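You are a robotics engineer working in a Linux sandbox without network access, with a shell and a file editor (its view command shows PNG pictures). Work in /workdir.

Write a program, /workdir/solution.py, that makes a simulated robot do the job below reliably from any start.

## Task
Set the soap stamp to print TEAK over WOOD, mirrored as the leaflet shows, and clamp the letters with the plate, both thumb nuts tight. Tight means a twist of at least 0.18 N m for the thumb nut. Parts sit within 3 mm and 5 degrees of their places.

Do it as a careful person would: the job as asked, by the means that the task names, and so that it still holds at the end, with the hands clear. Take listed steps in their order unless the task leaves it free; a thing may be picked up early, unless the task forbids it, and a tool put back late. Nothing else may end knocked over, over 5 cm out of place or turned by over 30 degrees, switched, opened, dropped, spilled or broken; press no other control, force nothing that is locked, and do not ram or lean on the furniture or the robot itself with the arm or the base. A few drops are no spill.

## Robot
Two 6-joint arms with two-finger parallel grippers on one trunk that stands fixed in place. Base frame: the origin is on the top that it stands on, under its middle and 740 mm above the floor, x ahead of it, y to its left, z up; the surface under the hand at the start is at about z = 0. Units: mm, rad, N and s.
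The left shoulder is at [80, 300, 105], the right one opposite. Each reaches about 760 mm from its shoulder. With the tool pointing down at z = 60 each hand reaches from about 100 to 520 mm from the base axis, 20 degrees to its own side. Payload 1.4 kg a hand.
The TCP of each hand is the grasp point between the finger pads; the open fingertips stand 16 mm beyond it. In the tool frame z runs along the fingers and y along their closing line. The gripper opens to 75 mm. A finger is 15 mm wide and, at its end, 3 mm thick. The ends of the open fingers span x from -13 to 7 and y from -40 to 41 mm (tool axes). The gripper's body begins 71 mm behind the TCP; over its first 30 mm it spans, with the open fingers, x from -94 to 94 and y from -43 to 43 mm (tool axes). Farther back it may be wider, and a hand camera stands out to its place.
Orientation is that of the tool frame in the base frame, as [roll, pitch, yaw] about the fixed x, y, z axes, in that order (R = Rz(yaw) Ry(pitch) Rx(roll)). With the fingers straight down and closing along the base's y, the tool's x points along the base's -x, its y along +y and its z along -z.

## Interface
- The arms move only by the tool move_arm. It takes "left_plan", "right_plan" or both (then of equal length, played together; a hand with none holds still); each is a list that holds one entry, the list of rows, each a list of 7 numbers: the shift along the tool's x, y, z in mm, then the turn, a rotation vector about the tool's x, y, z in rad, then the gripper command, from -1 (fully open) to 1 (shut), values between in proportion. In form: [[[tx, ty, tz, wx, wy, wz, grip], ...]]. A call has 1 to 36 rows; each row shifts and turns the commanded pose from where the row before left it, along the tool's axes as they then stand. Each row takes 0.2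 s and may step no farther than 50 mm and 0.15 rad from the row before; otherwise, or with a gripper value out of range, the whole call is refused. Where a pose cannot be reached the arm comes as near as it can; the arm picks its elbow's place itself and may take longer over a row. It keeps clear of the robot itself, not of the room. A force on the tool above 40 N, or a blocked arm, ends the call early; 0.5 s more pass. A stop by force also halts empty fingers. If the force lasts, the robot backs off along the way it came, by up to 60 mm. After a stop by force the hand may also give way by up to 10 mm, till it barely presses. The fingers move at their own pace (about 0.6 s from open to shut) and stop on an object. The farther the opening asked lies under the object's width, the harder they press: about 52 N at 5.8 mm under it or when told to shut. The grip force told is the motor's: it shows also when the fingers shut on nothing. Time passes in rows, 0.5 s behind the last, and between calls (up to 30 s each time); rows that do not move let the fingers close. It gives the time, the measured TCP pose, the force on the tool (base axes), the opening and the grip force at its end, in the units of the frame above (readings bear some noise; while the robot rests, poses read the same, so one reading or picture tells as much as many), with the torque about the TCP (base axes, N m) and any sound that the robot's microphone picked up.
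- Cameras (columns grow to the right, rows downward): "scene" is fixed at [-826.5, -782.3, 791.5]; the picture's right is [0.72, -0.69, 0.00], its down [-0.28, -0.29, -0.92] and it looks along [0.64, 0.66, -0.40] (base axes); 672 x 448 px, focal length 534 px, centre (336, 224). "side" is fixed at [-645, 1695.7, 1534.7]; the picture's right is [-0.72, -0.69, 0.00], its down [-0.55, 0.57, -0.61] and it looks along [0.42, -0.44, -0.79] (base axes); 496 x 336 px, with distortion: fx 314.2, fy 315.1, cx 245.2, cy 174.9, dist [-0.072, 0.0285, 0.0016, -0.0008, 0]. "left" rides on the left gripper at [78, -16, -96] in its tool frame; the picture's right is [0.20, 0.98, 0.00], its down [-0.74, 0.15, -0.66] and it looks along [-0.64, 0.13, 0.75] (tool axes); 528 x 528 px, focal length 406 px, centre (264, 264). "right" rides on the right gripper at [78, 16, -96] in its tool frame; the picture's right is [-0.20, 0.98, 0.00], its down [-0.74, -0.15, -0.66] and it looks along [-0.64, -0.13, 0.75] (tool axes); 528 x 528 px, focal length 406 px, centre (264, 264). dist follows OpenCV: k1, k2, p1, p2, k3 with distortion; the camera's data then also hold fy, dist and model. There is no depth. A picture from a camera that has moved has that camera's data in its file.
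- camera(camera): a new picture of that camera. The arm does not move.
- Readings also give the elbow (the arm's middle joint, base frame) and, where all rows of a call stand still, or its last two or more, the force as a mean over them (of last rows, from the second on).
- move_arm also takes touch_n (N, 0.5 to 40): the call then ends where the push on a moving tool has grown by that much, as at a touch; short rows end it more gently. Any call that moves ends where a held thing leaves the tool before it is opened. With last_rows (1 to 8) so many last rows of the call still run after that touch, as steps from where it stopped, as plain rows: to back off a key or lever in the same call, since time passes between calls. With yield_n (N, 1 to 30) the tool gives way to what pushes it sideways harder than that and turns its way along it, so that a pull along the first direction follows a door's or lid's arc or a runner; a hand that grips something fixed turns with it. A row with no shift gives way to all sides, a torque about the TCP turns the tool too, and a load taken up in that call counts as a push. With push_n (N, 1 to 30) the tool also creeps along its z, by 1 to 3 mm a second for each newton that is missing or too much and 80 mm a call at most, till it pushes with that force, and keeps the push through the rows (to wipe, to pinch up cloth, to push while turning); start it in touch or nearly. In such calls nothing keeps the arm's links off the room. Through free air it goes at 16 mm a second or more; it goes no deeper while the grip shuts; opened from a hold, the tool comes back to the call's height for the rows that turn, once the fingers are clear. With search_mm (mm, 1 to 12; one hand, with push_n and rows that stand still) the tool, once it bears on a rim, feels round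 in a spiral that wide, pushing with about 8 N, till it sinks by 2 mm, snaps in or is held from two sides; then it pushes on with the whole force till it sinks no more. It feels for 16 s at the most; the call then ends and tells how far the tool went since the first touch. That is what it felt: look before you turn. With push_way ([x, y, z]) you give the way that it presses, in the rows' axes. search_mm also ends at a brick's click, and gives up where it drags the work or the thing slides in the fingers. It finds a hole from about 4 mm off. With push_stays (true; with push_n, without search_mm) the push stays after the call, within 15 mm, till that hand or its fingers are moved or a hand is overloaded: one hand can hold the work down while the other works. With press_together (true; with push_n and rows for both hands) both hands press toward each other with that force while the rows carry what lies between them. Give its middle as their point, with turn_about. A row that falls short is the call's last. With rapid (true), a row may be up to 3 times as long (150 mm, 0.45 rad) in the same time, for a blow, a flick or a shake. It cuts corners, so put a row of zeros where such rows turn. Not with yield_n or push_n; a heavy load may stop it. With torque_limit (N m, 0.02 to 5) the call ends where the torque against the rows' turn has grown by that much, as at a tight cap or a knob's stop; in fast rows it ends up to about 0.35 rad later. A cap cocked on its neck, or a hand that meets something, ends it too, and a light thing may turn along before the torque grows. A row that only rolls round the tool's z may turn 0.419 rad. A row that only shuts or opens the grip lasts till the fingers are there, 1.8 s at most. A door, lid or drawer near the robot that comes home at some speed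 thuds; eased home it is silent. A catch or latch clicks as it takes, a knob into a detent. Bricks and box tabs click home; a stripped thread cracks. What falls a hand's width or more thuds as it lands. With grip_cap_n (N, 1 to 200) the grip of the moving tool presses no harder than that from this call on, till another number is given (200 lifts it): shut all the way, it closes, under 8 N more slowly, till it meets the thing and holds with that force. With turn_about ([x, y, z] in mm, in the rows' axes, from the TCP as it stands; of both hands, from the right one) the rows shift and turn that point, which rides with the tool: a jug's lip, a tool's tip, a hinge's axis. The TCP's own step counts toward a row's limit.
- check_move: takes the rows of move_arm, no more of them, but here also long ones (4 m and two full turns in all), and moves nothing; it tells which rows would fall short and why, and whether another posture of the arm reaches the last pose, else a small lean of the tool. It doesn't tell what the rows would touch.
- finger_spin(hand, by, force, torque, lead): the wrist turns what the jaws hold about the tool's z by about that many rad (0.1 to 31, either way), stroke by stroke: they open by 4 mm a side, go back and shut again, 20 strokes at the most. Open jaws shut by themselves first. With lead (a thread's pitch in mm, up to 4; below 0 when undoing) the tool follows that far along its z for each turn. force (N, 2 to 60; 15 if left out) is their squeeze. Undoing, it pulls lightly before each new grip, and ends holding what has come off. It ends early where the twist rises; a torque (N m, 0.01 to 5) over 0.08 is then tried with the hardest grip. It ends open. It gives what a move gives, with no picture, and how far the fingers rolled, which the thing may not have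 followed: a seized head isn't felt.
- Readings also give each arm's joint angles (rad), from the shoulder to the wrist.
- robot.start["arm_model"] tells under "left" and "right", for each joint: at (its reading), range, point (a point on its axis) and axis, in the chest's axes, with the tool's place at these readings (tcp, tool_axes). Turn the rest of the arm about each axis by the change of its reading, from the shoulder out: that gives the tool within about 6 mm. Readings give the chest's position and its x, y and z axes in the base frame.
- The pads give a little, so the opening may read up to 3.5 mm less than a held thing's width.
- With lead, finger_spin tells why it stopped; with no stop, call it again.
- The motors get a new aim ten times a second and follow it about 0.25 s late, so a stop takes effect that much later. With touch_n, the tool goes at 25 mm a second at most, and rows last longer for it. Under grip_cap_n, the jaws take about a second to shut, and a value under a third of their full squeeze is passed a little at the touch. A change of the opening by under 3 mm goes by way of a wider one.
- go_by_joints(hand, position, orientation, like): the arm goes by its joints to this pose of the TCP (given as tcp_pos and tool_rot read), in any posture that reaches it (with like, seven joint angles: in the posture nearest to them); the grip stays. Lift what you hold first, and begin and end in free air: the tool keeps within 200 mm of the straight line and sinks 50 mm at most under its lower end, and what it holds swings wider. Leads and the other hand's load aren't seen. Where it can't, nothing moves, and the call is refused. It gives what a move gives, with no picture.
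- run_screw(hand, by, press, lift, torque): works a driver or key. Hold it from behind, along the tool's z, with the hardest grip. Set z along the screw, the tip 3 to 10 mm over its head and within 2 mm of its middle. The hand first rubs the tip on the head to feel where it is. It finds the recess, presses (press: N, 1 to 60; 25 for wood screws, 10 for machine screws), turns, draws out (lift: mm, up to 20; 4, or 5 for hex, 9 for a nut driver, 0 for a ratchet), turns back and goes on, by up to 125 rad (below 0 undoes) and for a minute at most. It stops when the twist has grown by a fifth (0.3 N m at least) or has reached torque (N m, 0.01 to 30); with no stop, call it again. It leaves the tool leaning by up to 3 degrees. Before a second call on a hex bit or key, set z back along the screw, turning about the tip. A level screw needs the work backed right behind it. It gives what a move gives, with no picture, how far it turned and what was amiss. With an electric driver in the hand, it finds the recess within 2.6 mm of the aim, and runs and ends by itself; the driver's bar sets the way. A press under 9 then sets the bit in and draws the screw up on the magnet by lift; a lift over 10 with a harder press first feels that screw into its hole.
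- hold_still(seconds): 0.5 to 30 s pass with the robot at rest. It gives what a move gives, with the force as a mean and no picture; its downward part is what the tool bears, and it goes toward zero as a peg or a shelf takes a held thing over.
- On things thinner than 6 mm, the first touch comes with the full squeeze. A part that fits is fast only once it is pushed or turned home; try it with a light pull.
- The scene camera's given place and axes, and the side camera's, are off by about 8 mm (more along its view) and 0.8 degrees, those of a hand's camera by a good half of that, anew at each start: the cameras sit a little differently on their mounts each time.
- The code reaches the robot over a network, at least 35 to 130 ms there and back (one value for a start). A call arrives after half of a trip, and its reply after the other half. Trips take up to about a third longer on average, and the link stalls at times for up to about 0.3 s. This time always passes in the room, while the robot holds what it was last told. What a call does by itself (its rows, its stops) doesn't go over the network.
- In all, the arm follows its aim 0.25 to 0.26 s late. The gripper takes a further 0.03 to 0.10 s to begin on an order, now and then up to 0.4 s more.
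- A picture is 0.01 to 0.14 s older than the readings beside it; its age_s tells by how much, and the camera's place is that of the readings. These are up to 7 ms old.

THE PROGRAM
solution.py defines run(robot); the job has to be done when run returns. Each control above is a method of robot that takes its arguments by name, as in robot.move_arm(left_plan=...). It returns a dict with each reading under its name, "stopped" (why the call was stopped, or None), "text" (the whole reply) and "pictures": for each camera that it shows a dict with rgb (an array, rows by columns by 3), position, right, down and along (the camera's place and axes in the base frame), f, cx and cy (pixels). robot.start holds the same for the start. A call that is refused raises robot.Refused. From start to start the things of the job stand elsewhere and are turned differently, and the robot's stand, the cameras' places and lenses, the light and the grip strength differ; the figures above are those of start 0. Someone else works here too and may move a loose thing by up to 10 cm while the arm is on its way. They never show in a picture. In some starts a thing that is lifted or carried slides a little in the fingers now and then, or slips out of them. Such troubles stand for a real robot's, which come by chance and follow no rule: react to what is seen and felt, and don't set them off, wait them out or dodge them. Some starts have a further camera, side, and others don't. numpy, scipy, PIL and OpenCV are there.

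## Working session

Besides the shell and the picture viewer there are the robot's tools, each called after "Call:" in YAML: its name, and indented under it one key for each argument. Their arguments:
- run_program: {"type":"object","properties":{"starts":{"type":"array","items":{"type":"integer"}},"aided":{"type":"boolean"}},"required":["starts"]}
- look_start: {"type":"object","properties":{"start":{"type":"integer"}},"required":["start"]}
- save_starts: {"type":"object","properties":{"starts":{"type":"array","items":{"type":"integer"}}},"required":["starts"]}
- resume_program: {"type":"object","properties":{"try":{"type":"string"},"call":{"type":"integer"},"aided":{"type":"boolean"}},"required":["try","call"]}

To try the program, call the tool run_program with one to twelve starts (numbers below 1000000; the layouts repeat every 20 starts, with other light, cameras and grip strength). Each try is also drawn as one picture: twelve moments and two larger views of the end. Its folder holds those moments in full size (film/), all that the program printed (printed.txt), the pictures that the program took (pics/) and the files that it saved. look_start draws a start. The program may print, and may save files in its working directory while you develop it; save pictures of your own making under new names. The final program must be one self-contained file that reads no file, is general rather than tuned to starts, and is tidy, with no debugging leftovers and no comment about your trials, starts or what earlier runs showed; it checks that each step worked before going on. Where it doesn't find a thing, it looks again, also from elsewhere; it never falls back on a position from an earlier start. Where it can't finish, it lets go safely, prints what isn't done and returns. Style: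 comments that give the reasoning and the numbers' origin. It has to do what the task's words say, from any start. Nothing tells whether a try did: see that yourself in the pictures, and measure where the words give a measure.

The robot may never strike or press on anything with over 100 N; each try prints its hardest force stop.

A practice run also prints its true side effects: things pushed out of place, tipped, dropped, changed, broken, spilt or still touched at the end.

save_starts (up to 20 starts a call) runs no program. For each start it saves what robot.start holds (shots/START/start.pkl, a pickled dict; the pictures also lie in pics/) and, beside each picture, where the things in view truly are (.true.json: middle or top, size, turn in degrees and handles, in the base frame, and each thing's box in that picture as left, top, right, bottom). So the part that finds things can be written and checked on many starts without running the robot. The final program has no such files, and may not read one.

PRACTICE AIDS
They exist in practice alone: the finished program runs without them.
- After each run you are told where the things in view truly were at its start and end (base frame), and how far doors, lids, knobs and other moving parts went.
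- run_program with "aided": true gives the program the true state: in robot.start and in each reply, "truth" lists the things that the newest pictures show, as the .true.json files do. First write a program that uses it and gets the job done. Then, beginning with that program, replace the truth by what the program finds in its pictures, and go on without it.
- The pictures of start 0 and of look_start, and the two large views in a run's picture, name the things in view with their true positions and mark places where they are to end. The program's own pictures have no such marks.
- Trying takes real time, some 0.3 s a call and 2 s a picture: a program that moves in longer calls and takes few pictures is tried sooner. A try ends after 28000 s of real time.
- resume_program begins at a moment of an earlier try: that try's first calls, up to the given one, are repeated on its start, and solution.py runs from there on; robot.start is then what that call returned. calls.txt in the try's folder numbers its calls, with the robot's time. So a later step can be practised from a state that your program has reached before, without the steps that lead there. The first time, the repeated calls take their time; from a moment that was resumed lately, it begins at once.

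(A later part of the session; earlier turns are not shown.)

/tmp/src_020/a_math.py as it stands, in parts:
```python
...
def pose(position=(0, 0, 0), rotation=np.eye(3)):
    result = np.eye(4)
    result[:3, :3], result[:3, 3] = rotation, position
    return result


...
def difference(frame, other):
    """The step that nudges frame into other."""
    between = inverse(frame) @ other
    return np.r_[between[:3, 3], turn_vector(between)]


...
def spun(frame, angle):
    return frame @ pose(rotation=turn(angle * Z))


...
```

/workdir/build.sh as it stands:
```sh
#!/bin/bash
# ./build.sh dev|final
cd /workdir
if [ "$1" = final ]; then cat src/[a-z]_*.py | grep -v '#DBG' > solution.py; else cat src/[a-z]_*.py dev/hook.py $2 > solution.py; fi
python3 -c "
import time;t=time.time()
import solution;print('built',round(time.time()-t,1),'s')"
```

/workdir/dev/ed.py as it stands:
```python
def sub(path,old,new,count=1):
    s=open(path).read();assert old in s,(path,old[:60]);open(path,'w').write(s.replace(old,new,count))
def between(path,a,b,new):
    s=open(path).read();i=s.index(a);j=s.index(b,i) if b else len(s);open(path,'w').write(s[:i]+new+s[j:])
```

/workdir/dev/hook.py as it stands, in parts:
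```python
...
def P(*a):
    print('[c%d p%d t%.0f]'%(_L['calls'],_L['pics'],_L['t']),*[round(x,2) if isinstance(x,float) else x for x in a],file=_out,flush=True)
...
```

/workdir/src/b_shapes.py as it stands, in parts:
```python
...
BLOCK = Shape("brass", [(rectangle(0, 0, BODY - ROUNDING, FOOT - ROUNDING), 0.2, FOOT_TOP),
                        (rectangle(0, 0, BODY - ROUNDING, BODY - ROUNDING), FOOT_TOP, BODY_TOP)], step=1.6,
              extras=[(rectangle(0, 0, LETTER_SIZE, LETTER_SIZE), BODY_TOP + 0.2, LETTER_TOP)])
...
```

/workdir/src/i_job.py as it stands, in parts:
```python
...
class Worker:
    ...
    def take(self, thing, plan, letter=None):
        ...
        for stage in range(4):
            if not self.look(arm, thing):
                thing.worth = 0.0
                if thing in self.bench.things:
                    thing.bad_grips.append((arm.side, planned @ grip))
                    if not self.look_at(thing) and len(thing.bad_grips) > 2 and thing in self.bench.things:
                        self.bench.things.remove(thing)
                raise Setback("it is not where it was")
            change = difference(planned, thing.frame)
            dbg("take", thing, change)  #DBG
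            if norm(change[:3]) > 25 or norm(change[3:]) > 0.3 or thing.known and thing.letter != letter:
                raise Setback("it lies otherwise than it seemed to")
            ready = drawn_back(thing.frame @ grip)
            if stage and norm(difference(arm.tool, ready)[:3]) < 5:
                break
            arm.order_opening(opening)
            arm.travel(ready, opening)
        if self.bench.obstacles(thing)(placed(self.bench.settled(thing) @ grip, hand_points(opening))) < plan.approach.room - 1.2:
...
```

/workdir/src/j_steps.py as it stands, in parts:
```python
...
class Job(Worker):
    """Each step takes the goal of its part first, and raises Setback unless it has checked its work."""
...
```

```bash
cd /workdir; awk '{c=substr($1,3)+0; if(c>=150&&c<=250)print}' runs/023_start105/log.txt | grep -v "slip?\|LAG\|fit holder" | cut -c1-150 | head -90
```

```text
[c150 p48 t344]     over [2.83 3.49 4.7 ] f [ 1.19  1.02 -0.01]
[c151 p48 t346]     touch [ 2.79  4.16 -3.32] f [0.5  0.61 3.2 ]
[c152 p48 t349]     slid [-2.19 -3.9  -3.01] f [-1.47 -2.62 -0.99]
[c153 p48 t355]     down [ 0.4  -2.62 -5.18] f [-2.15 -1.5  11.61]
[c155 p48 t361]     slid [-3.69 -4.71 -3.11] f [-0.98 -1.81  0.21]
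[c156 p48 t368]     down [-1.08 -3.51 -4.72] f [-3.76 -1.63  9.11]
[c160 p49 t375]   fit hold 0.69 9 [-0.26  0.34  0.03] [-0.22  0.2   0.25]
[c161 p49 t376]     over [3.54 4.09 5.03] f [ 0.88  1.31 -0.31]
[c162 p49 t378]     touch [ 4.65  4.26 -4.61] f [0.89 1.43 3.79]
[c163 p49 t381]     slid [ 0.12 -3.4  -3.26] f [ 0.22 -1.8  -0.69]
[c164 p49 t387]     down [ 2.28 -2.05 -5.01] f [-2.43 -2.49 12.92]
[c166 p49 t394]     slid [-0.4  -3.4  -3.25] f [-2.17 -1.63  1.11]
[c167 p49 t395]     eased [-1.38 -3.36 -3.18] f [-2.08 -1.43 -0.59]
[c168 p49 t401]     down [ 1.09 -1.68 -4.81] f [-1.68  0.72 13.  ]
[c172 p50 t408]   fit hold 0.75 9 [-0.02  0.11  0.  ] [-0.14 -0.08 -0.02]
[c173 p50 t410]     over [2.69 1.68 5.06] f [-0.7  -0.01 -0.2 ]
[c174 p50 t411]     touch [ 1.9   2.3  -3.44] f [-1.57 -1.52  1.51]
[c175 p50 t413]     slid [-2.41 -2.44 -3.35] f [-1.15 -3.12  0.01]
[c176 p50 t420]     down [-0.55 -0.45 -5.15] f [-2.74 -2.   11.11]
[c178 p50 t426]     slid [-3.12 -2.23 -3.62] f [0.79 1.22 1.89]
[c179 p50 t427]     eased [-3.12 -2.13 -3.52] f [ 0.33 -2.19  0.71]
[c180 p50 t433]     down [-1.47 -0.4  -5.49] f [-4.03 -2.72 11.42]
[c184 p51 t441]   fit hold 0.69 9 [ 0.12 -0.    0.1 ] [-0.2  -0.01  0.16]
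[c185 p51 t442]     over [3.48 2.69 4.69] f [ 2.46  2.74 -0.12]
[c186 p51 t444]     touch [ 4.37  2.44 -3.62] f [-0.4  0.2  0.4]
[c187 p51 t446]     slid [-0.96 -3.2  -3.05] f [0.4  0.21 0.5 ]
[c188 p51 t453]     down [ 1.64 -1.9  -4.79] f [-2.75 -1.1  11.21]
[c190 p51 t459]     slid [-1.91 -2.64 -3.12] f [ 0.24 -1.99  1.81]
[c191 p51 t460]     eased [-2.01 -2.64 -3.12] f [-0.07 -1.5   1.11]
[c192 p51 t466]     down [-0.41 -0.54 -4.89] f [-2.75 -1.1  10.91]
[c196 p52 t474]   fit hold 0.75 9 [ 0.05 -0.01  0.02] [-0.26 -0.24  0.12]
[c197 p52 t475]     over [1.79 5.12 4.5 ] f [1.97 2.33 0.29]
[c198 p52 t477]     touch [ 3.4   4.98 -3.37] f [-0.38 -0.09  5.5 ]
[c199 p52 t479]     slid [-1.16 -2.58 -3.16] f [ 0.81 -0.78  1.1 ]
[c200 p52 t480]     eased [-0.95 -2.59 -2.66] f [-0.68 -1.31 -0.39]
[c201 p52 t486]     down [ 0.34 -0.6  -5.05] f [-0.57  0.74 14.8 ]
[c203 p52 t493]     slid [-3.92 -3.76 -2.87] f [-0.88 -1.32 -1.39]
[c204 p52 t499]     down [-0.96 -2.58 -4.47] f [-2.75 -1.91  9.91]
[c208 p53 t506]   fit hold 0.69 9 [-0.02 -0.   -0.01] [-0.26 -0.21  0.2 ]
[c209 p53 t508]     over [2.77 4.47 4.84] f [-1.18 -1.42 -0.79]
[c210 p53 t509]     touch [ 4.62  3.52 -4.64] f [-1.29 -0.62  0.4 ]
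[c211 p53 t512]     slid [-0.56 -2.46 -3.2 ] f [-0.58 -1.61 -0.89]
[c212 p53 t518]     down [ 0.75 -0.61 -5.15] f [-2.94 -1.32 13.21]
[c214 p53 t524]     slid [-3.15 -2.67 -3.59] f [-1.66 -2.23 -0.49]
[c215 p53 t531]     down [-1.15 -0.13 -5.34] f [-2.84 -1.61 14.21]
[c217 p53 t536] SETBACK it does not go into its pocket
[c219 p54 t541]   fit hold 0.72 42 [-0.28 -1.15 -0.01] [ 0.6   0.29 -0.61]
[c220 p54 t545]   down at [399.  93.  44.] dz -2.65 f [-0.9  1.5  1.2]
[c223 p54 t548] PLAN brass A 4.80 w2.0 [410.  88.  26.] yaw -31 tilt 0 | true  a  d=[3.5 0.2 0.4] yaw -30.0 tilt 0
[c223 p54 t548]      left direct 28.0 1.2 [0. 0. 0.] grip [-10.    0.   35.2] z [ 0.28  0.   -0.96] joints [31. 26. 90. 47. 91. -1.] cpu 68
[c225 p55 t550]   take A 5.18 w4.2 [-2.03 -0.55 -0.89] [-0.   -0.    1.51] | true  a  d=[ 1.5  0.7 -0.5] yaw -30.0 tilt 0
[c227 p56 t553]   take A 5.27 w4.8 [-4.07 -0.6   0.89] [-0.   -0.    1.36] | true  a  d=[-0.3  1.7  1.2] yaw -30.0 tilt 0
[c229 p56 t557]   grip w 13.0 miss [ 0.99 -0.17  1.86] [ 0.03  0.33 -0.02] f [0.6 0.2 1.4]
[c231 p57 t558]   fit hold 0.84 42 [-0.17  0.48  0.1 ] [ 0.15 -0.78 -0.76]
[c233 p58 t563]   fit hold 0.96 23 [0.37 0.14 0.14] [-0.23 -0.62  0.09]
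[c234 p58 t565]     over [2.68 2.93 4.84] f [-1.77 -1.34 -0.89]
[c235 p58 t566]     touch [ 2.74  3.98 -1.65] f [-0.62  1.9   9.1 ]
[c236 p58 t569]     slid [-2.89 -2.19 -1.88] f [-0.93 -3.22  0.21]
[c237 p58 t575]     down [-0.8  -0.13 -7.79] f [0.28 1.31 5.  ]
[c238 p58 t578]     straight [-0.44  0.18 -7.08] f [0.08 1.91 7.1 ]
[c243 p59 t584]    letter A 0.77 0.77
[c243 p59 t584] PLAN brass K 1.79 w5.5 [442.  41.  24.] yaw -63 tilt 0 | true  k  d=[ 3.   1.4 -1.8] yaw -60.0 tilt 0
[c243 p59 t584]      left direct 28.0 1.2 [0. 0. 0.] grip [-10.    0.   35.2] z [ 0.28  0.   -0.96] joints [ 33.  39.  70.  57.  83. -29.] cpu 71
[c245 p60 t587]   take K 3.12 w4.9 [ 0.23 -1.36  1.41] [0.   0.   3.25] | true  k  d=[ 1.9  0.6 -0.4] yaw -60.0 tilt 0
[c247 p61 t589]   take K 3.69 w4.3 [ 1.56 -3.43  0.98] [0.   0.   2.84] | true  k  d=[ 0.8 -1.6 -0.8] yaw -60.0 tilt 0
[c249 p61 t592]   grip w 13.0 miss [0.77 1.02 1.59] [ 0.07  0.15 -0.29] f [ 1.6 -0.2  0.6]
```

```bash
cd /workdir; python3 - <<'EOF'
exec(open('/workdir/dev/ed.py').read())
I='/workdir/src/i_job.py'
sub(I,'''            change = difference(planned, thing.frame)
''','''            if thing.shape is BLOCK and not thing.upright and planned[:3, 0] @ thing.frame[:3, 0] < 0:
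                # Its letter now reads the other way round, which is all the same for standing it up.
                half = spun(pose(), np.pi)
                planned, grip, plan = planned @ half, half @ grip, plan._replace(grip=half @ plan.grip)
            change = difference(planned, thing.frame)
''')
EOF
./build.sh dev; grep -n "^SURE" src/*; timeout 500 python3 dev/p1.py 3
cat > dev/x_fault.py <<'EOF'

# ---- dev only: misjudges letters, to exercise take_out ----
_rng=np.random.default_rng(int(time.time()*1000+os.getpid())%2**31)
_F={'early':int(_rng.integers(0,7)),'late':int(_rng.integers(0,8))}
_check=Job.check_letters
def _check2(s,pockets,arm=None):
    _check(s,pockets,arm)
    k='late' if len(pockets)>1 else 'early'
    if _F[k] is not None and s.pockets[_F[k]] in pockets:
        s.pockets[_F[k]].faulty=True;P('FORCED FAULT',k,_F[k]);_F[k]=None
Job.check_letters=_check2
EOF
```

```text
built 0.8 s
src/e_finding.py:25:SURE = 0.4
0 T:r E~:rl A:rl K:l W:r O:r O:l D? P:r n:l n:r 4s
1 T:rl E:l A:rl K:l W:l O:r*l O:l D:rl P:l n:l n:r 7s
2 T:r E~:lrl A:r K:ll W:l O:r O:r D:r P:r n:l n:r 6s
3 T:r E:l A:r K:l W:l O:r O~:rr D:r P:r n:rl n:r 5s
4 T:rl E:l A:rl K:l W:l O:l O:r D:r P:l n:l n:l 5s
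5 T:r E:ll A:rl K:l W:l O:r O:r D:r P:r n:l n:r 6s
6 T:l E:l A:l K:l W:r O:r O:r D:r P:r n:l n:r 3s
7 T:r E:l A:r K:r W:l O:r O:l D:rr P:l n:l n:r 4s
8 T:l E:ll A:rl K:r W:l*r O:r O:r D:r P:r n:l n~:rr 9s
9 T? E:l A:rl K:ll W:l O:lr O? D:r P:r n:l n:r 6s
10 T:r E? A:r K:l W:r O:rr O:lr D:r P:r n:r 4s
11 T:rl E:l A:rl K:l W? O:r O:ll D:l P:l n:l n:l 6s
12 T:rl E:l A:rl K? W:l O:l O:l D:l P:l n:l n:l 5s
13 T:r E:ll A:r K:l W:l O:r O:r D:r P:r n:l n:r 4s
14 T:r E:rl A:r K:ll W:lr O~:rrr O:l D:rr P:r n:l n:r 14s
15 T:r E:ll A:r K:l W:lr O:r O:l D:r P:r n:l n~:lr 6s
16 T:r E:l A:r K:l W~:lr O:r O:l D:r P:r n:l n:r 4s
17 T:rl E? A:l K:l W:l O:r O:l D:rl P:l n:l n:r 5s
18 T~:rrl E:l A:rl K:l W:l O:r O:l D:r P:l n:l n:r 7s
19 T:r E:ll A:ll K:l W~:ll O:r O:l D:l P:l n:l n:r 6s
```

```bash
cd /workdir; ./build.sh dev dev/x_fault.py
```

```text
built 1.1 s
```

Call:
run_program:
  starts: [120,127,134,130,122,123,128,135,138,139,121,124]
  aided: true

```text
start 120: the program ran to its end; ended at 1450 s after 648 calls; force stops 0; side effects: none; picture: runs/024_start120/film.png
truly, at the start (base frame, mm): letter t block middle [346.0, -278.0, 26.0], turned 33.0 degrees; letter e block middle [165.0, 0.0, 9.0], turned -94.0 degrees; letter a block middle [421.0, -383.0, 26.0], turned -78.0 degrees; letter k block middle [336.0, -57.0, 26.0], turned -48.0 degrees; letter w block middle [264.0, 120.0, 26.0], turned 81.0 degrees; letter o block middle [235.0, -161.0, 26.0], turned 84.0 degrees; letter o block middle [452.0, 311.0, 26.0], turned 144.0 degrees; letter d block middle [307.0, -222.0, 26.0], turned 122.0 degrees; keeper plate middle [282.0, -30.0, 22.0], turned -90.0 degrees; thumb nut middle [345.0, 149.0, 17.0], turned -12.0 degrees; thumb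 nut middle [291.0, -264.0, 17.0], turned -5.0 degrees; letter n block middle [452.0, -305.0, 26.0], turned -90.0 degrees; letter i block middle [387.0, 245.0, 26.0], turned 90.0 degrees; letter l block middle [452.0, 190.0, 26.0], turned -90.0 degrees; type holder middle [397.0, -30.0, 24.0], turned -90.0 degrees; stamp board middle [367.0, -30.0, 10.0], turned -90.0 degrees
truly, at the end (base frame, mm): letter t block middle [414.0, -56.0, 34.0], turned -91.0 degrees; letter e block middle [414.0, -39.0, 34.0], turned -90.0 degrees; letter a block middle [414.0, -20.0, 34.0], turned -90.0 degrees; letter k block middle [415.0, -3.0, 34.0], turned -90.0 degrees; letter w block middle [380.0, -56.0, 34.0], turned -91.0 degrees; letter o block middle [380.0, -38.0, 34.0], turned 89.0 degrees; letter o block middle [380.0, -20.0, 34.0], turned 89.0 degrees; letter d block middle [381.0, -2.0, 34.0], turned -92.0 degrees; keeper plate middle [398.0, -29.0, 27.0], turned -91.0 degrees; thumb nut middle [398.0, 45.0, 38.0], turned 120.0 degrees; thumb nut middle [396.0, -103.0, 38.0], turned -153.0 degrees; letter i block middle [387.0, 245.0, 26.0], turned 90.0 degrees; letter n block middle [452.0, -305.0, 26.0], turned -90.0 degrees; letter l block middle [452.0, 190.0, 26.0], turned -90.0 degrees; slat middle [147.0, -815.0, 9.0], turned -92.0 degrees; stamp board middle [367.0, -30.0, 10.0], turned -90.0 degrees

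start 127: the program ran to its end; ended at 1886 s after 1058 calls; force stops 0; side effects: none; picture: runs/024_start127/film.png
truly, at the start (base frame, mm): letter t block middle [373.0, -207.0, 26.0], turned 142.0 degrees; letter e block middle [439.0, 183.0, 26.0], turned 99.0 degrees; letter a block middle [414.0, -137.0, 26.0], turned -109.0 degrees; letter k block middle [448.0, -10.0, 26.0], turned -155.0 degrees; letter w block middle [294.0, 282.0, 26.0], turned 153.0 degrees; letter o block middle [273.0, -261.0, 26.0], turned -71.0 degrees; letter o block middle [286.0, 134.0, 26.0], turned -162.0 degrees; letter d block middle [363.0, -348.0, 26.0], turned 5.0 degrees; keeper plate middle [232.0, 20.0, 22.0], turned -90.0 degrees; thumb nut middle [216.0, 237.0, 17.0], turned -59.0 degrees; thumb nut middle [312.0, -341.0, 17.0], turned 53.0 degrees; letter n block middle [402.0, -255.0, 26.0], turned -90.0 degrees; letter l block middle [402.0, 240.0, 26.0], turned -90.0 degrees; letter i block middle [337.0, 295.0, 26.0], turned 90.0 degrees; type holder middle [347.0, 20.0, 24.0], turned -90.0 degrees; stamp board middle [317.0, 20.0, 10.0], turned -90.0 degrees
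truly, at the end (base frame, mm): letter t block middle [364.0, -7.0, 34.0], turned -90.0 degrees; letter e block middle [364.0, 11.0, 34.0], turned -90.0 degrees; letter a block middle [364.0, 29.0, 34.0], turned -91.0 degrees; letter k block middle [364.0, 47.0, 34.0], turned -90.0 degrees; letter w block middle [330.0, -7.0, 34.0], turned -91.0 degrees; letter o block middle [289.0, 138.0, 17.0], turned 28.0 degrees; letter o block middle [418.0, -52.0, 26.0], turned 122.0 degrees; letter d block middle [330.0, 47.0, 34.0], turned -90.0 degrees; keeper plate middle [232.0, 21.0, 22.0], turned -89.0 degrees; thumb nut middle [216.0, 237.0, 17.0], turned -59.0 degrees; thumb nut middle [312.0, -341.0, 17.0], turned 53.0 degrees; letter i block middle [337.0, 295.0, 26.0], turned 90.0 degrees; letter n block middle [402.0, -255.0, 26.0], turned -90.0 degrees; letter l block middle [402.0, 240.0, 26.0], turned -90.0 degrees; slat middle [97.0, -765.0, 9.0], turned -92.0 degrees; stamp board middle [317.0, 20.0, 10.0], turned -90.0 degrees
Stopped, as it does not come to lie well in the hand. Not done: plate, thumb nut, thumb nut.

start 134: the program ran to its end; ended at 1713 s after 754 calls; force stops 0; side effects: none; picture: runs/024_start134/film.png
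truly, at the start (base frame, mm): letter t block middle [139.0, -132.0, 17.0], turned 24.0 degrees; letter e block middle [442.0, -218.0, 26.0], turned 33.0 degrees; letter a block middle [482.0, -238.0, 26.0], turned -142.0 degrees; letter k block middle [471.0, 197.0, 26.0], turned -155.0 degrees; letter w block middle [362.0, 228.0, 26.0], turned 101.0 degrees; letter o block middle [180.0, -161.0, 9.0], turned 63.0 degrees; letter o block middle [516.0, 175.0, 26.0], turned 12.0 degrees; letter d block middle [319.0, -211.0, 26.0], turned 54.0 degrees; keeper plate middle [282.0, -80.0, 22.0], turned -90.0 degrees; thumb nut middle [335.0, 137.0, 17.0], turned 171.0 degrees; thumb nut middle [480.0, -397.0, 17.0], turned -26.0 degrees; letter n block middle [452.0, -355.0, 26.0], turned -90.0 degrees; letter i block middle [387.0, 195.0, 26.0], turned 90.0 degrees; letter l block middle [452.0, 140.0, 26.0], turned -90.0 degrees; type holder middle [397.0, -80.0, 24.0], turned -90.0 degrees; stamp board middle [367.0, -80.0, 10.0], turned -90.0 degrees
truly, at the end (base frame, mm): letter t block middle [414.0, -107.0, 34.0], turned -91.0 degrees; letter e block middle [414.0, -89.0, 34.0], turned -91.0 degrees; letter a block middle [414.0, -71.0, 34.0], turned -91.0 degrees; letter k block middle [414.0, -54.0, 34.0], turned -91.0 degrees; letter w block middle [380.0, -107.0, 34.0], turned -91.0 degrees; letter o block middle [380.0, -71.0, 34.0], turned -91.0 degrees; letter o block middle [380.0, -89.0, 34.0], turned 89.0 degrees; letter d block middle [381.0, -53.0, 34.0], turned -91.0 degrees; keeper plate middle [397.0, -79.0, 27.0], turned -91.0 degrees; thumb nut middle [398.0, -6.0, 38.0], turned -31.0 degrees; thumb nut middle [396.0, -154.0, 38.0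], turned 146.0 degrees; letter i block middle [387.0, 195.0, 26.0], turned 90.0 degrees; stamp board middle [367.0, -80.0, 10.0], turned -90.0 degrees; type holder middle [397.0, -80.0, 24.0], turned -91.0 degrees

start 130: the program ran to its end; ended at 1665 s after 824 calls; force stops 0; side effects: none; picture: runs/024_start130/film.png
truly, at the start (base frame, mm): letter t block middle [364.0, -248.0, 26.0], turned 38.0 degrees; letter e block middle [249.0, -175.0, 17.0], turned 15.0 degrees; letter a block middle [450.0, -266.0, 26.0], turned -59.0 degrees; letter k block middle [190.0, 63.0, 26.0], turned -107.0 degrees; letter w block middle [202.0, 124.0, 26.0], turned -106.0 degrees; letter o block middle [555.0, -310.0, 26.0], turned -96.0 degrees; letter o block middle [405.0, 219.0, 17.0], turned -89.0 degrees; letter d block middle [476.0, 13.0, 26.0], turned 80.0 degrees; keeper plate middle [362.0, -175.0, 22.0], turned -45.0 degrees; thumb nut middle [222.0, -55.0, 17.0], turned 159.0 degrees; thumb nut middle [405.0, -308.0, 17.0], turned -33.0 degrees; stamp board middle [422.0, -115.0, 10.0], turned -45.0 degrees; letter l block middle [327.0, 100.0, 26.0], turned -45.0 degrees; type holder middle [443.0, -94.0, 24.0], turned -45.0 degrees; letter i block middle [242.0, 93.0, 26.0], turned 135.0 degrees; letter n block middle [677.0, -250.0, 26.0], turned -45.0 degrees
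truly, at the end (base frame, mm): letter t block middle [476.0, -101.0, 34.0], turned -45.0 degrees; letter e block middle [463.0, -88.0, 34.0], turned -45.0 degrees; letter a block middle [450.0, -76.0, 34.0], turned -45.0 degrees; letter k block middle [438.0, -63.0, 34.0], turned -45.0 degrees; letter w block middle [452.0, -125.0, 34.0], turned -44.0 degrees; letter o block middle [426.0, -100.0, 34.0], turned 135.0 degrees; letter o block middle [439.0, -112.0, 34.0], turned 135.0 degrees; letter d block middle [414.0, -87.0, 34.0], turned -45.0 degrees; keeper plate middle [445.0, -95.0, 27.0], turned -45.0 degrees; thumb nut middle [392.0, -42.0, 38.0], turned -18.0 degrees; thumb nut middle [497.0, -146.0, 38.0], turned -166.0 degrees; letter i block middle [242.0, 93.0, 26.0], turned 135.0 degrees; door lever middle [114.0, 766.0, 281.0], turned to -0.0 degrees (shut 0.0, open 40.0); letter l block middle [327.0, 100.0, 26.0], turned -45.0 degrees; stamp board middle [422.0, -115.0, 10.0], turned -45.0 degrees; type holder middle [444.0, -94.0, 24.0], turned -45.0 degrees
truly, parts that move: door lever turns from 0 (shut) to 40 (open) degrees: -0 at the start, -0 to -0 on the way, -0 at the end

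start 122: the program ran to its end; ended at 1483 s after 693 calls; force stops 2, the hardest at 44 N; side effects: none; picture: runs/024_start122/film.png
truly, at the start (base frame, mm): letter t block middle [461.0, -146.0, 26.0], turned 44.0 degrees; letter e block middle [558.0, 252.0, 8.0], turned -179.0 degrees; letter a block middle [410.0, -375.0, 26.0], turned -125.0 degrees; letter k block middle [498.0, 174.0, 26.0], turned 134.0 degrees; letter w block middle [494.0, 114.0, 26.0], turned 174.0 degrees; letter o block middle [280.0, -339.0, 26.0], turned 86.0 degrees; letter o block middle [202.0, -52.0, 17.0], turned -130.0 degrees; letter d block middle [185.0, -133.0, 17.0], turned 130.0 degrees; keeper plate middle [282.0, -80.0, 22.0], turned -90.0 degrees; thumb nut middle [457.0, 292.0, 17.0], turned 3.0 degrees; thumb nut middle [322.0, -388.0, 17.0], turned 45.0 degrees; letter n block middle [452.0, -355.0, 26.0], turned -90.0 degrees; letter i block middle [387.0, 195.0, 26.0], turned 90.0 degrees; letter l block middle [452.0, 140.0, 26.0], turned -90.0 degrees; type holder middle [397.0, -80.0, 24.0], turned -90.0 degrees; stamp board middle [367.0, -80.0, 10.0], turned -90.0 degrees
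truly, at the end (base frame, mm): letter t block middle [414.0, -108.0, 34.0], turned -90.0 degrees; letter e block middle [414.0, -90.0, 34.0], turned -90.0 degrees; letter a block middle [414.0, -72.0, 34.0], turned -91.0 degrees; letter k block middle [414.0, -54.0, 34.0], turned -90.0 degrees; letter w block middle [380.0, -108.0, 34.0], turned -90.0 degrees; letter o block middle [380.0, -90.0, 34.0], turned 90.0 degrees; letter o block middle [380.0, -72.0, 34.0], turned 90.0 degrees; letter d block middle [380.0, -54.0, 34.0], turned -90.0 degrees; keeper plate middle [398.0, -81.0, 27.0], turned -90.0 degrees; thumb nut middle [397.0, -155.0, 38.0], turned -151.0 degrees; thumb nut middle [398.0, -7.0, 38.0], turned 13.0 degrees; letter n block middle [452.0, -355.0, 26.0], turned -90.0 degrees; letter i block middle [387.0, 195.0, 26.0], turned 90.0 degrees; stamp board middle [367.0, -80.0, 10.0], turned -90.0 degrees; type holder middle [397.0, -81.0, 24.0], turned -90.0 degrees

start 123: the program ran to its end; ended at 2013 s after 1188 calls; force stops 0; side effects: st e1 is still touched; picture: runs/024_start123/film.png
truly, at the start (base frame, mm): letter t block middle [347.0, -255.0, 26.0], turned 160.0 degrees; letter e block middle [205.0, 91.0, 17.0], turned -33.0 degrees; letter a block middle [502.0, 5.0, 26.0], turned -171.0 degrees; letter k block middle [343.0, 227.0, 26.0], turned -103.0 degrees; letter w block middle [462.0, 327.0, 26.0], turned -147.0 degrees; letter o block middle [181.0, 47.0, 9.0], turned -100.0 degrees; letter d block middle [291.0, -313.0, 26.0], turned -126.0 degrees; keeper plate middle [282.0, -30.0, 22.0], turned -90.0 degrees; thumb nut middle [205.0, -155.0, 10.0], turned 39.0 degrees; thumb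 nut middle [149.0, -99.0, 8.0], turned -89.0 degrees; letter n block middle [452.0, -305.0, 26.0], turned -90.0 degrees; letter i block middle [387.0, 245.0, 26.0], turned 90.0 degrees; letter l block middle [452.0, 190.0, 26.0], turned -90.0 degrees; type holder middle [397.0, -30.0, 24.0], turned -90.0 degrees; stamp board middle [367.0, -30.0, 10.0], turned -90.0 degrees; leaflet middle [632.0, -30.0, 133.0], turned -90.0 degrees
truly, at the end (base frame, mm): letter t block middle [414.0, -57.0, 34.0], turned -92.0 degrees; letter e block middle [469.0, -104.0, 41.0], turned 121.0 degrees; letter a block middle [415.0, -21.0, 34.0], turned -90.0 degrees; letter k block middle [414.0, -4.0, 34.0], turned -90.0 degrees; letter w block middle [381.0, -58.0, 34.0], turned -90.0 degrees; letter o block middle [380.0, -40.0, 34.0], turned -90.0 degrees; letter o block middle [381.0, -22.0, 34.0], turned 89.0 degrees; letter d block middle [381.0, -3.0, 34.0], turned -91.0 degrees; keeper plate middle [282.0, -30.0, 22.0], turned -90.0 degrees; thumb nut middle [205.0, -154.0, 9.0], turned 39.0 degrees; thumb nut middle [149.0, -99.0, 8.0], turned -89.0 degrees; type holder middle [397.0, -30.0, 24.0], turned -90.0 degrees; stamp board middle [367.0, -30.0, 10.0], turned -90.0 degrees; leaflet middle [632.0, -30.0, 133.0], turned -90.0 degrees; letter n block middle [452.0, -305.0, 26.0], turned -90.0 degrees; letter l block middle [452.0, 190.0, 26.0], turned -90.0 degrees
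SystemExit: budget

start 128: the program ran to its end; ended at 1968 s after 1173 calls; force stops 0; side effects: none; picture: runs/024_start128/film.png
truly, at the start (base frame, mm): letter t block middle [171.0, -108.0, 17.0], turned 163.0 degrees; letter e block middle [485.0, 149.0, 26.0], turned -131.0 degrees; letter a block middle [338.0, -277.0, 26.0], turned 50.0 degrees; letter k block middle [459.0, -34.0, 26.0], turned -125.0 degrees; letter w block middle [654.0, 206.0, 17.0], turned 108.0 degrees; letter o block middle [338.0, -345.0, 26.0], turned 124.0 degrees; letter o block middle [265.0, 100.0, 26.0], turned 167.0 degrees; letter d block middle [356.0, -195.0, 26.0], turned 81.0 degrees; keeper plate middle [282.0, -30.0, 22.0], turned -90.0 degrees; thumb nut middle [435.0, 284.0, 17.0], turned 142.0 degrees; thumb nut middle [206.0, -169.0, 11.0], turned 112.0 degrees; letter n block middle [452.0, -305.0, 26.0], turned -90.0 degrees; letter i block middle [387.0, 245.0, 26.0], turned 90.0 degrees; letter l block middle [452.0, 190.0, 26.0], turned -90.0 degrees; type holder middle [397.0, -30.0, 24.0], turned -90.0 degrees; stamp board middle [367.0, -30.0, 10.0], turned -90.0 degrees
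truly, at the end (base frame, mm): letter t block middle [414.0, -57.0, 34.0], turned -90.0 degrees; letter e block middle [414.0, -39.0, 34.0], turned -90.0 degrees; letter a block middle [414.0, -21.0, 34.0], turned -90.0 degrees; letter k block middle [415.0, -2.0, 34.0], turned -90.0 degrees; letter w block middle [381.0, -57.0, 34.0], turned -89.0 degrees; letter o block middle [381.0, -39.0, 34.0], turned -91.0 degrees; letter o block middle [473.0, 59.0, 26.0], turned -105.0 degrees; letter d block middle [381.0, -3.0, 34.0], turned -90.0 degrees; keeper plate middle [282.0, -30.0, 22.0], turned -90.0 degrees; thumb nut middle [435.0, 284.0, 17.0], turned 142.0 degrees; thumb nut middle [207.0, -170.0, 11.0], turned 111.0 degrees; type holder middle [397.0, -30.0, 24.0], turned -90.0 degrees; letter l block middle [452.0, 190.0, 26.0], turned -90.0 degrees; stamp board middle [367.0, -30.0, 10.0], turned -90.0 degrees; leaflet middle [632.0, -30.0, 133.0], turned -90.0 degrees; letter i block middle [387.0, 245.0, 26.0], turned 90.0 degrees
SystemExit: budget

start 135: the program ran to its end; ended at 1372 s after 629 calls; force stops 0; side effects: none; picture: runs/024_start135/film.png
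truly, at the start (base frame, mm): letter t block middle [491.0, -86.0, 26.0], turned -127.0 degrees; letter e block middle [359.0, 282.0, 26.0], turned -137.0 degrees; letter a block middle [289.0, -221.0, 26.0], turned 119.0 degrees; letter k block middle [529.0, 307.0, 17.0], turned -24.0 degrees; letter w block middle [459.0, 65.0, 26.0], turned 103.0 degrees; letter o block middle [502.0, -325.0, 26.0], turned -110.0 degrees; letter o block middle [274.0, 171.0, 26.0], turned -118.0 degrees; letter d block middle [378.0, -350.0, 26.0], turned 62.0 degrees; keeper plate middle [282.0, -30.0, 22.0], turned -90.0 degrees; thumb nut middle [491.0, 218.0, 17.0], turned 6.0 degrees; thumb nut middle [209.0, -18.0, 12.0], turned 24.0 degrees; letter i block middle [387.0, 245.0, 26.0], turned 90.0 degrees; letter n block middle [452.0, -305.0, 26.0], turned -90.0 degrees; letter l block middle [452.0, 190.0, 26.0], turned -90.0 degrees; type holder middle [397.0, -30.0, 24.0], turned -90.0 degrees; stamp board middle [367.0, -30.0, 10.0], turned -90.0 degrees
truly, at the end (base frame, mm): letter t block middle [414.0, -57.0, 34.0], turned -90.0 degrees; letter e block middle [414.0, -39.0, 34.0], turned -91.0 degrees; letter a block middle [414.0, -21.0, 34.0], turned -90.0 degrees; letter k block middle [414.0, -3.0, 34.0], turned -91.0 degrees; letter w block middle [380.0, -56.0, 34.0], turned -91.0 degrees; letter o block middle [380.0, -20.0, 34.0], turned -91.0 degrees; letter o block middle [380.0, -38.0, 34.0], turned 90.0 degrees; letter d block middle [380.0, -2.0, 34.0], turned -91.0 degrees; keeper plate middle [397.0, -29.0, 27.0], turned -91.0 degrees; thumb nut middle [398.0, 44.0, 38.0], turned -152.0 degrees; thumb nut middle [396.0, -104.0, 38.0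], turned -93.0 degrees; letter i block middle [387.0, 245.0, 26.0], turned 90.0 degrees; letter l block middle [452.0, 190.0, 26.0], turned -90.0 degrees; stamp board middle [367.0, -30.0, 10.0], turned -90.0 degrees; slat middle [147.0, -815.0, 9.0], turned -92.0 degrees; type holder middle [397.0, -30.0, 24.0], turned -91.0 degrees

start 138: the program ran to its end; ended at 470 s after 186 calls; force stops 0; side effects: none; picture: runs/024_start138/film.png
truly, at the start (base frame, mm): letter t block middle [195.0, -145.0, 8.0], turned 162.0 degrees; letter e block middle [510.0, 340.0, 26.0], turned -101.0 degrees; letter a block middle [461.0, -96.0, 26.0], turned -65.0 degrees; letter k block middle [242.0, 257.0, 26.0], turned 84.0 degrees; letter w block middle [490.0, 247.0, 26.0], turned -60.0 degrees; letter o block middle [322.0, -192.0, 26.0], turned -101.0 degrees; letter o block middle [186.0, 27.0, 17.0], turned 43.0 degrees; letter d block middle [531.0, -183.0, 17.0], turned 163.0 degrees; keeper plate middle [282.0, 70.0, 22.0], turned -90.0 degrees; thumb nut middle [221.0, -72.0, 17.0], turned 52.0 degrees; thumb nut middle [357.0, -248.0, 17.0], turned -175.0 degrees; letter i block middle [387.0, 345.0, 26.0], turned 90.0 degrees; letter l block middle [452.0, 290.0, 26.0], turned -90.0 degrees; letter n block middle [452.0, -205.0, 26.0], turned -90.0 degrees; type holder middle [397.0, 70.0, 24.0], turned -90.0 degrees; stamp board middle [367.0, 70.0, 10.0], turned -90.0 degrees
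truly, at the end (base frame, mm): letter t block middle [414.0, 43.0, 34.0], turned -90.0 degrees; letter e block middle [531.0, 292.0, 9.0], turned 161.0 degrees; letter a block middle [461.0, -96.0, 26.0], turned -65.0 degrees; letter k block middle [242.0, 257.0, 26.0], turned 84.0 degrees; letter w block middle [490.0, 247.0, 26.0], turned -60.0 degrees; letter o block middle [322.0, -192.0, 26.0], turned -101.0 degrees; letter o block middle [186.0, 27.0, 17.0], turned 43.0 degrees; letter d block middle [531.0, -183.0, 17.0], turned 163.0 degrees; keeper plate middle [282.0, 70.0, 22.0], turned -90.0 degrees; thumb nut middle [221.0, -72.0, 17.0], turned 52.0 degrees; thumb nut middle [357.0, -248.0, 17.0], turned -175.0 degrees; letter i block middle [387.0, 345.0, 26.0], turned 90.0 degrees; letter l block middle [452.0, 290.0, 26.0], turned -90.0 degrees; slat middle [147.0, -715.0, 9.0], turned -92.0 degrees; letter n block middle [452.0, -205.0, 26.0], turned -90.0 degrees; stamp board middle [367.0, 70.0, 10.0], turned -90.0 degrees
Stopped, as no hand can take it. Not done: letter E, letter A, letter K, letter W, letter O, letter O, letter D, plate, thumb nut, thumb nut.

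start 139: the program ran to its end; ended at 2029 s after 1154 calls; force stops 1, the hardest at 44 N; side effects: st o6 is still touched; picture: runs/024_start139/film.png
truly, at the start (base frame, mm): letter t block middle [285.0, -196.0, 26.0], turned 153.0 degrees; letter e block middle [410.0, 382.0, 26.0], turned 151.0 degrees; letter a block middle [171.0, 36.0, 17.0], turned -26.0 degrees; letter k block middle [382.0, 171.0, 26.0], turned -168.0 degrees; letter w block middle [549.0, 269.0, 9.0], turned 58.0 degrees; letter o block middle [408.0, -106.0, 26.0], turned 59.0 degrees; letter o block middle [422.0, 180.0, 26.0], turned 75.0 degrees; letter d block middle [232.0, -156.0, 26.0], turned -87.0 degrees; keeper plate middle [282.0, 20.0, 22.0], turned -90.0 degrees; thumb nut middle [493.0, 208.0, 17.0], turned -67.0 degrees; thumb nut middle [452.0, -147.0, 17.0], turned -34.0 degrees; letter i block middle [387.0, 295.0, 26.0], turned 90.0 degrees; letter n block middle [452.0, -255.0, 26.0], turned -90.0 degrees; letter l block middle [452.0, 240.0, 26.0], turned -90.0 degrees; type holder middle [397.0, 20.0, 24.0], turned -90.0 degrees; stamp board middle [367.0, 20.0, 10.0], turned -90.0 degrees
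truly, at the end (base frame, mm): letter t block middle [414.0, -7.0, 34.0], turned -91.0 degrees; letter e block middle [415.0, 11.0, 34.0], turned -90.0 degrees; letter a block middle [415.0, 29.0, 34.0], turned -90.0 degrees; letter k block middle [415.0, 47.0, 34.0], turned -89.0 degrees; letter w block middle [381.0, -7.0, 34.0], turned -88.0 degrees; letter o block middle [381.0, 29.0, 34.0], turned -90.0 degrees; letter o block middle [329.0, -87.0, 42.0], turned 165.0 degrees; letter d block middle [381.0, 47.0, 34.0], turned -90.0 degrees; keeper plate middle [284.0, 17.0, 22.0], turned -90.0 degrees; thumb nut middle [493.0, 208.0, 17.0], turned -67.0 degrees; thumb nut middle [452.0, -147.0, 17.0], turned -34.0 degrees; stamp board middle [367.0, 20.0, 10.0], turned -90.0 degrees; type holder middle [398.0, 20.0, 24.0], turned -90.0 degrees; letter n block middle [452.0, -255.0, 26.0], turned -90.0 degrees; letter i block middle [387.0, 295.0, 26.0], turned 90.0 degrees; leaflet middle [632.0, 20.0, 133.0], turned -90.0 degrees
SystemExit: budget

start 121: the program ran to its end; ended at 1297 s after 633 calls; force stops 0; side effects: none; picture: runs/024_start121/film.png
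truly, at the start (base frame, mm): letter t block middle [356.0, -193.0, 26.0], turned 103.0 degrees; letter e block middle [295.0, 322.0, 26.0], turned -4.0 degrees; letter a block middle [263.0, -164.0, 26.0], turned -3.0 degrees; letter k block middle [465.0, 237.0, 26.0], turned 164.0 degrees; letter w block middle [258.0, 265.0, 26.0], turned -19.0 degrees; letter o block middle [611.0, -193.0, 17.0], turned 101.0 degrees; letter o block middle [247.0, 190.0, 26.0], turned -82.0 degrees; letter d block middle [511.0, -143.0, 26.0], turned 102.0 degrees; keeper plate middle [282.0, 70.0, 22.0], turned -90.0 degrees; thumb nut middle [344.0, 302.0, 17.0], turned -29.0 degrees; thumb nut middle [426.0, -294.0, 17.0], turned 138.0 degrees; letter i block middle [387.0, 345.0, 26.0], turned 90.0 degrees; letter l block middle [452.0, 290.0, 26.0], turned -90.0 degrees; letter n block middle [452.0, -205.0, 26.0], turned -90.0 degrees; type holder middle [397.0, 70.0, 24.0], turned -90.0 degrees; stamp board middle [367.0, 70.0, 10.0], turned -90.0 degrees
truly, at the end (base frame, mm): letter t block middle [414.0, 43.0, 34.0], turned -91.0 degrees; letter e block middle [414.0, 61.0, 34.0], turned -91.0 degrees; letter a block middle [414.0, 79.0, 34.0], turned -91.0 degrees; letter k block middle [414.0, 97.0, 34.0], turned -91.0 degrees; letter w block middle [380.0, 44.0, 34.0], turned -91.0 degrees; letter o block middle [380.0, 79.0, 34.0], turned 90.0 degrees; letter o block middle [380.0, 62.0, 34.0], turned -91.0 degrees; letter d block middle [380.0, 97.0, 34.0], turned -90.0 degrees; keeper plate middle [398.0, 70.0, 27.0], turned -90.0 degrees; thumb nut middle [398.0, 144.0, 38.0], turned 148.0 degrees; thumb nut middle [396.0, -4.0, 38.0], turned -61.0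 degrees; letter i block middle [387.0, 345.0, 26.0], turned 90.0 degrees; letter l block middle [452.0, 290.0, 26.0], turned -90.0 degrees; slat middle [147.0, -715.0, 9.0], turned -92.0 degrees; letter n block middle [452.0, -205.0, 26.0], turned -90.0 degrees; stamp board middle [367.0, 70.0, 10.0], turned -90.0 degrees

start 124: the program ran to its end; ended at 963 s after 438 calls; force stops 0; side effects: none; picture: runs/024_start124/film.png
truly, at the start (base frame, mm): letter t block middle [289.0, -167.0, 26.0], turned 76.0 degrees; letter e block middle [225.0, 29.0, 26.0], turned -62.0 degrees; letter a block middle [363.0, -283.0, 26.0], turned -49.0 degrees; letter k block middle [347.0, 290.0, 26.0], turned -56.0 degrees; letter w block middle [477.0, 425.0, 26.0], turned -52.0 degrees; letter o block middle [459.0, 29.0, 26.0], turned -93.0 degrees; letter o block middle [493.0, -13.0, 26.0], turned 37.0 degrees; letter d block middle [413.0, -227.0, 26.0], turned -170.0 degrees; keeper plate middle [282.0, 70.0, 22.0], turned -90.0 degrees; thumb nut middle [294.0, 287.0, 17.0], turned 36.0 degrees; thumb nut middle [470.0, 162.0, 17.0], turned -9.0 degrees; letter i block middle [387.0, 345.0, 26.0], turned 90.0 degrees; letter l block middle [452.0, 290.0, 26.0], turned -90.0 degrees; letter n block middle [452.0, -205.0, 26.0], turned -90.0 degrees; type holder middle [397.0, 70.0, 24.0], turned -90.0 degrees; stamp board middle [367.0, 70.0, 10.0], turned -90.0 degrees
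truly, at the end (base frame, mm): letter t block middle [415.0, 44.0, 34.0], turned -91.0 degrees; letter e block middle [415.0, 62.0, 34.0], turned -90.0 degrees; letter a block middle [415.0, 80.0, 34.0], turned -90.0 degrees; letter k block middle [415.0, 98.0, 34.0], turned -90.0 degrees; letter w block middle [381.0, 44.0, 34.0], turned -89.0 degrees; letter o block middle [381.0, 62.0, 34.0], turned -90.0 degrees; letter o block middle [317.0, -24.0, 26.0], turned 137.0 degrees; letter d block middle [413.0, -227.0, 26.0], turned -170.0 degrees; keeper plate middle [282.0, 71.0, 22.0], turned -90.0 degrees; thumb nut middle [294.0, 287.0, 17.0], turned 36.0 degrees; thumb nut middle [470.0, 162.0, 17.0], turned -9.0 degrees; letter i block middle [387.0, 345.0, 26.0], turned 90.0 degrees; letter l block middle [452.0, 290.0, 26.0], turned -90.0 degrees; slat middle [147.0, -715.0, 9.0], turned -92.0 degrees; letter n block middle [452.0, -205.0, 26.0], turned -90.0 degrees; stamp board middle [367.0, 70.0, 10.0], turned -90.0 degrees
Stopped, as there is no free way. Not done: letter O, letter D, plate, thumb nut, thumb nut.
```

```bash
cd /workdir; for s in 120 121 122 123 124 127 128 130 134 135 138 139; do echo "== $s"; grep -E "SETBACK|FORCED|move_arm stop: [^N]" runs/024_start$s/log.txt | grep -v torque | sed -E 's/ p[0-9]+ t[0-9]+\]//; s/SETBACK //' | cut -c2-60 | head -24 | tr '\n' ';'; echo; done
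```

```text
== 120
c248 FORCED FAULT early 4;c248 it does not stand right in its pocket;c330 it does not stand right in its pocket;c391 FORCED FAULT late 3;c479 it is not where it was;
== 121
c153 FORCED FAULT early 3;c153 it does not stand right in its pocket;c312 FORCED FAULT late 3;
== 122
c270 FORCED FAULT early 6;c270 it does not stand right in its pocket;c332 FORCED FAULT late 0;c359 move_arm stop: stopped in row 5 (right hand): the forc;c359 stopped in row 5 (right hand): the force on the tool p;c377 move_arm stop: stopped in row 6 (right hand): the forc;c377 stopped in row 6 (right hand): the force on the tool p;
== 123
c141 FORCED FAULT early 3;c141 it does not stand right in its pocket;c336 FORCED FAULT late 1;c421 it does not come to lie well in the hand;c495 it does not come to lie well in the hand;c567 it does not come to lie well in the hand;c642 it does not come to lie well in the hand;c715 it does not come to lie well in the hand;c787 it does not come to lie well in the hand;c858 it does not come to lie well in the hand;c931 it does not come to lie well in the hand;c1002 it does not come to lie well in the hand;c1074 it does not come to lie well in the hand;c1147 it does not come to lie well in the hand;
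== 124
c225 FORCED FAULT early 3;c225 it does not stand right in its pocket;c389 it does not go into its pocket;c423 it is not where it was;c434 there is no free way;c434 there is no free way;c434 there is no free way;c434 there is no free way;c434 there is no free way;c434 there is no free way;c434 there is no free way;c434 there is no free way;c434 there is no free way;c434 there is no free way;c434 there is no free way;
== 127
c57 move_arm stop: stopped in row 9 (right hand): the held ;c57 stopped in row 9 (right hand): the held thing left the ;c188 FORCED FAULT early 5;c188 it does not stand right in its pocket;c268 move_arm stop: stopped in row 11 (right hand): the hel;c268 stopped in row 11 (right hand): the held thing left th;c342 FORCED FAULT late 6;c375 there is no room for the fingers;c453 it does not come to lie well in the hand;c524 it does not come to lie well in the hand;c595 it does not come to lie well in the hand;c666 it does not come to lie well in the hand;c736 it does not come to lie well in the hand;c745 move_arm stop: stopped in row 9 (right hand): the held;c745 stopped in row 9 (right hand): the held thing left the;c819 it does not come to lie well in the hand;c889 it does not come to lie well in the hand;c898 move_arm stop: stopped in row 9 (left hand): the held ;c898 stopped in row 9 (left hand): the held thing left the ;c987 it does not come to lie well in the hand;c1057 it does not come to lie well in the hand;
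== 128
c97 FORCED FAULT early 1;c97 it does not stand right in its pocket;c317 FORCED FAULT late 6;c403 it does not come to lie well in the hand;c473 it does not come to lie well in the hand;c544 it does not come to lie well in the hand;c616 it does not come to lie well in the hand;c686 it does not come to lie well in the hand;c756 it does not come to lie well in the hand;c827 it does not come to lie well in the hand;c897 it does not come to lie well in the hand;c967 it does not come to lie well in the hand;c1038 it does not come to lie well in the hand;c1112 it does not come to lie well in the hand;
== 130
c72 FORCED FAULT early 0;c72 it does not stand right in its pocket;c302 FORCED FAULT late 0;c641 it does not find the stud;
== 134
c50 it is not where it was;c121 FORCED FAULT early 1;c121 it does not stand right in its pocket;c345 it does not go into its pocket;c385 it is not where it was;c422 it is not where it was;c513 FORCED FAULT late 4;c608 the fingers did not close on it;c625 the arm does not get there;
== 135
c107 it does not stand right in its pocket;c237 FORCED FAULT early 4;c237 it does not stand right in its pocket;c343 FORCED FAULT late 3;
== 138
c148 move_arm stop: stopped in row 10 (left hand): the held;c148 stopped in row 10 (left hand): the held thing left the;c159 there is no room for the fingers;c166 the fingers did not close on it;c168 it lies otherwise than it seemed to;c171 no hand can take it;c173 no hand can take it;c175 no hand can take it;c177 no hand can take it;c179 no hand can take it;c181 no hand can take it;c183 no hand can take it;c185 no hand can take it;
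== 139
c165 FORCED FAULT early 3;c165 it does not stand right in its pocket;c307 move_arm stop: stopped in row 11 (right hand): the hel;c307 stopped in row 11 (right hand): the held thing left th;c320 there is no room for the fingers;c414 FORCED FAULT late 0;c442 move_arm stop: stopped in row 10 (right hand): the for;c442 stopped in row 10 (right hand): the force on the tool ;c562 it does not come to lie well in the hand;c632 it does not come to lie well in the hand;c702 it does not come to lie well in the hand;c739 move_arm stop: stopped in row 20 (right hand): the hel;c739 stopped in row 20 (right hand): the held thing left th;c815 it does not come to lie well in the hand;c887 it does not come to lie well in the hand;c959 it does not come to lie well in the hand;c1030 it does not come to lie well in the hand;c1102 it does not come to lie well in the hand;
```

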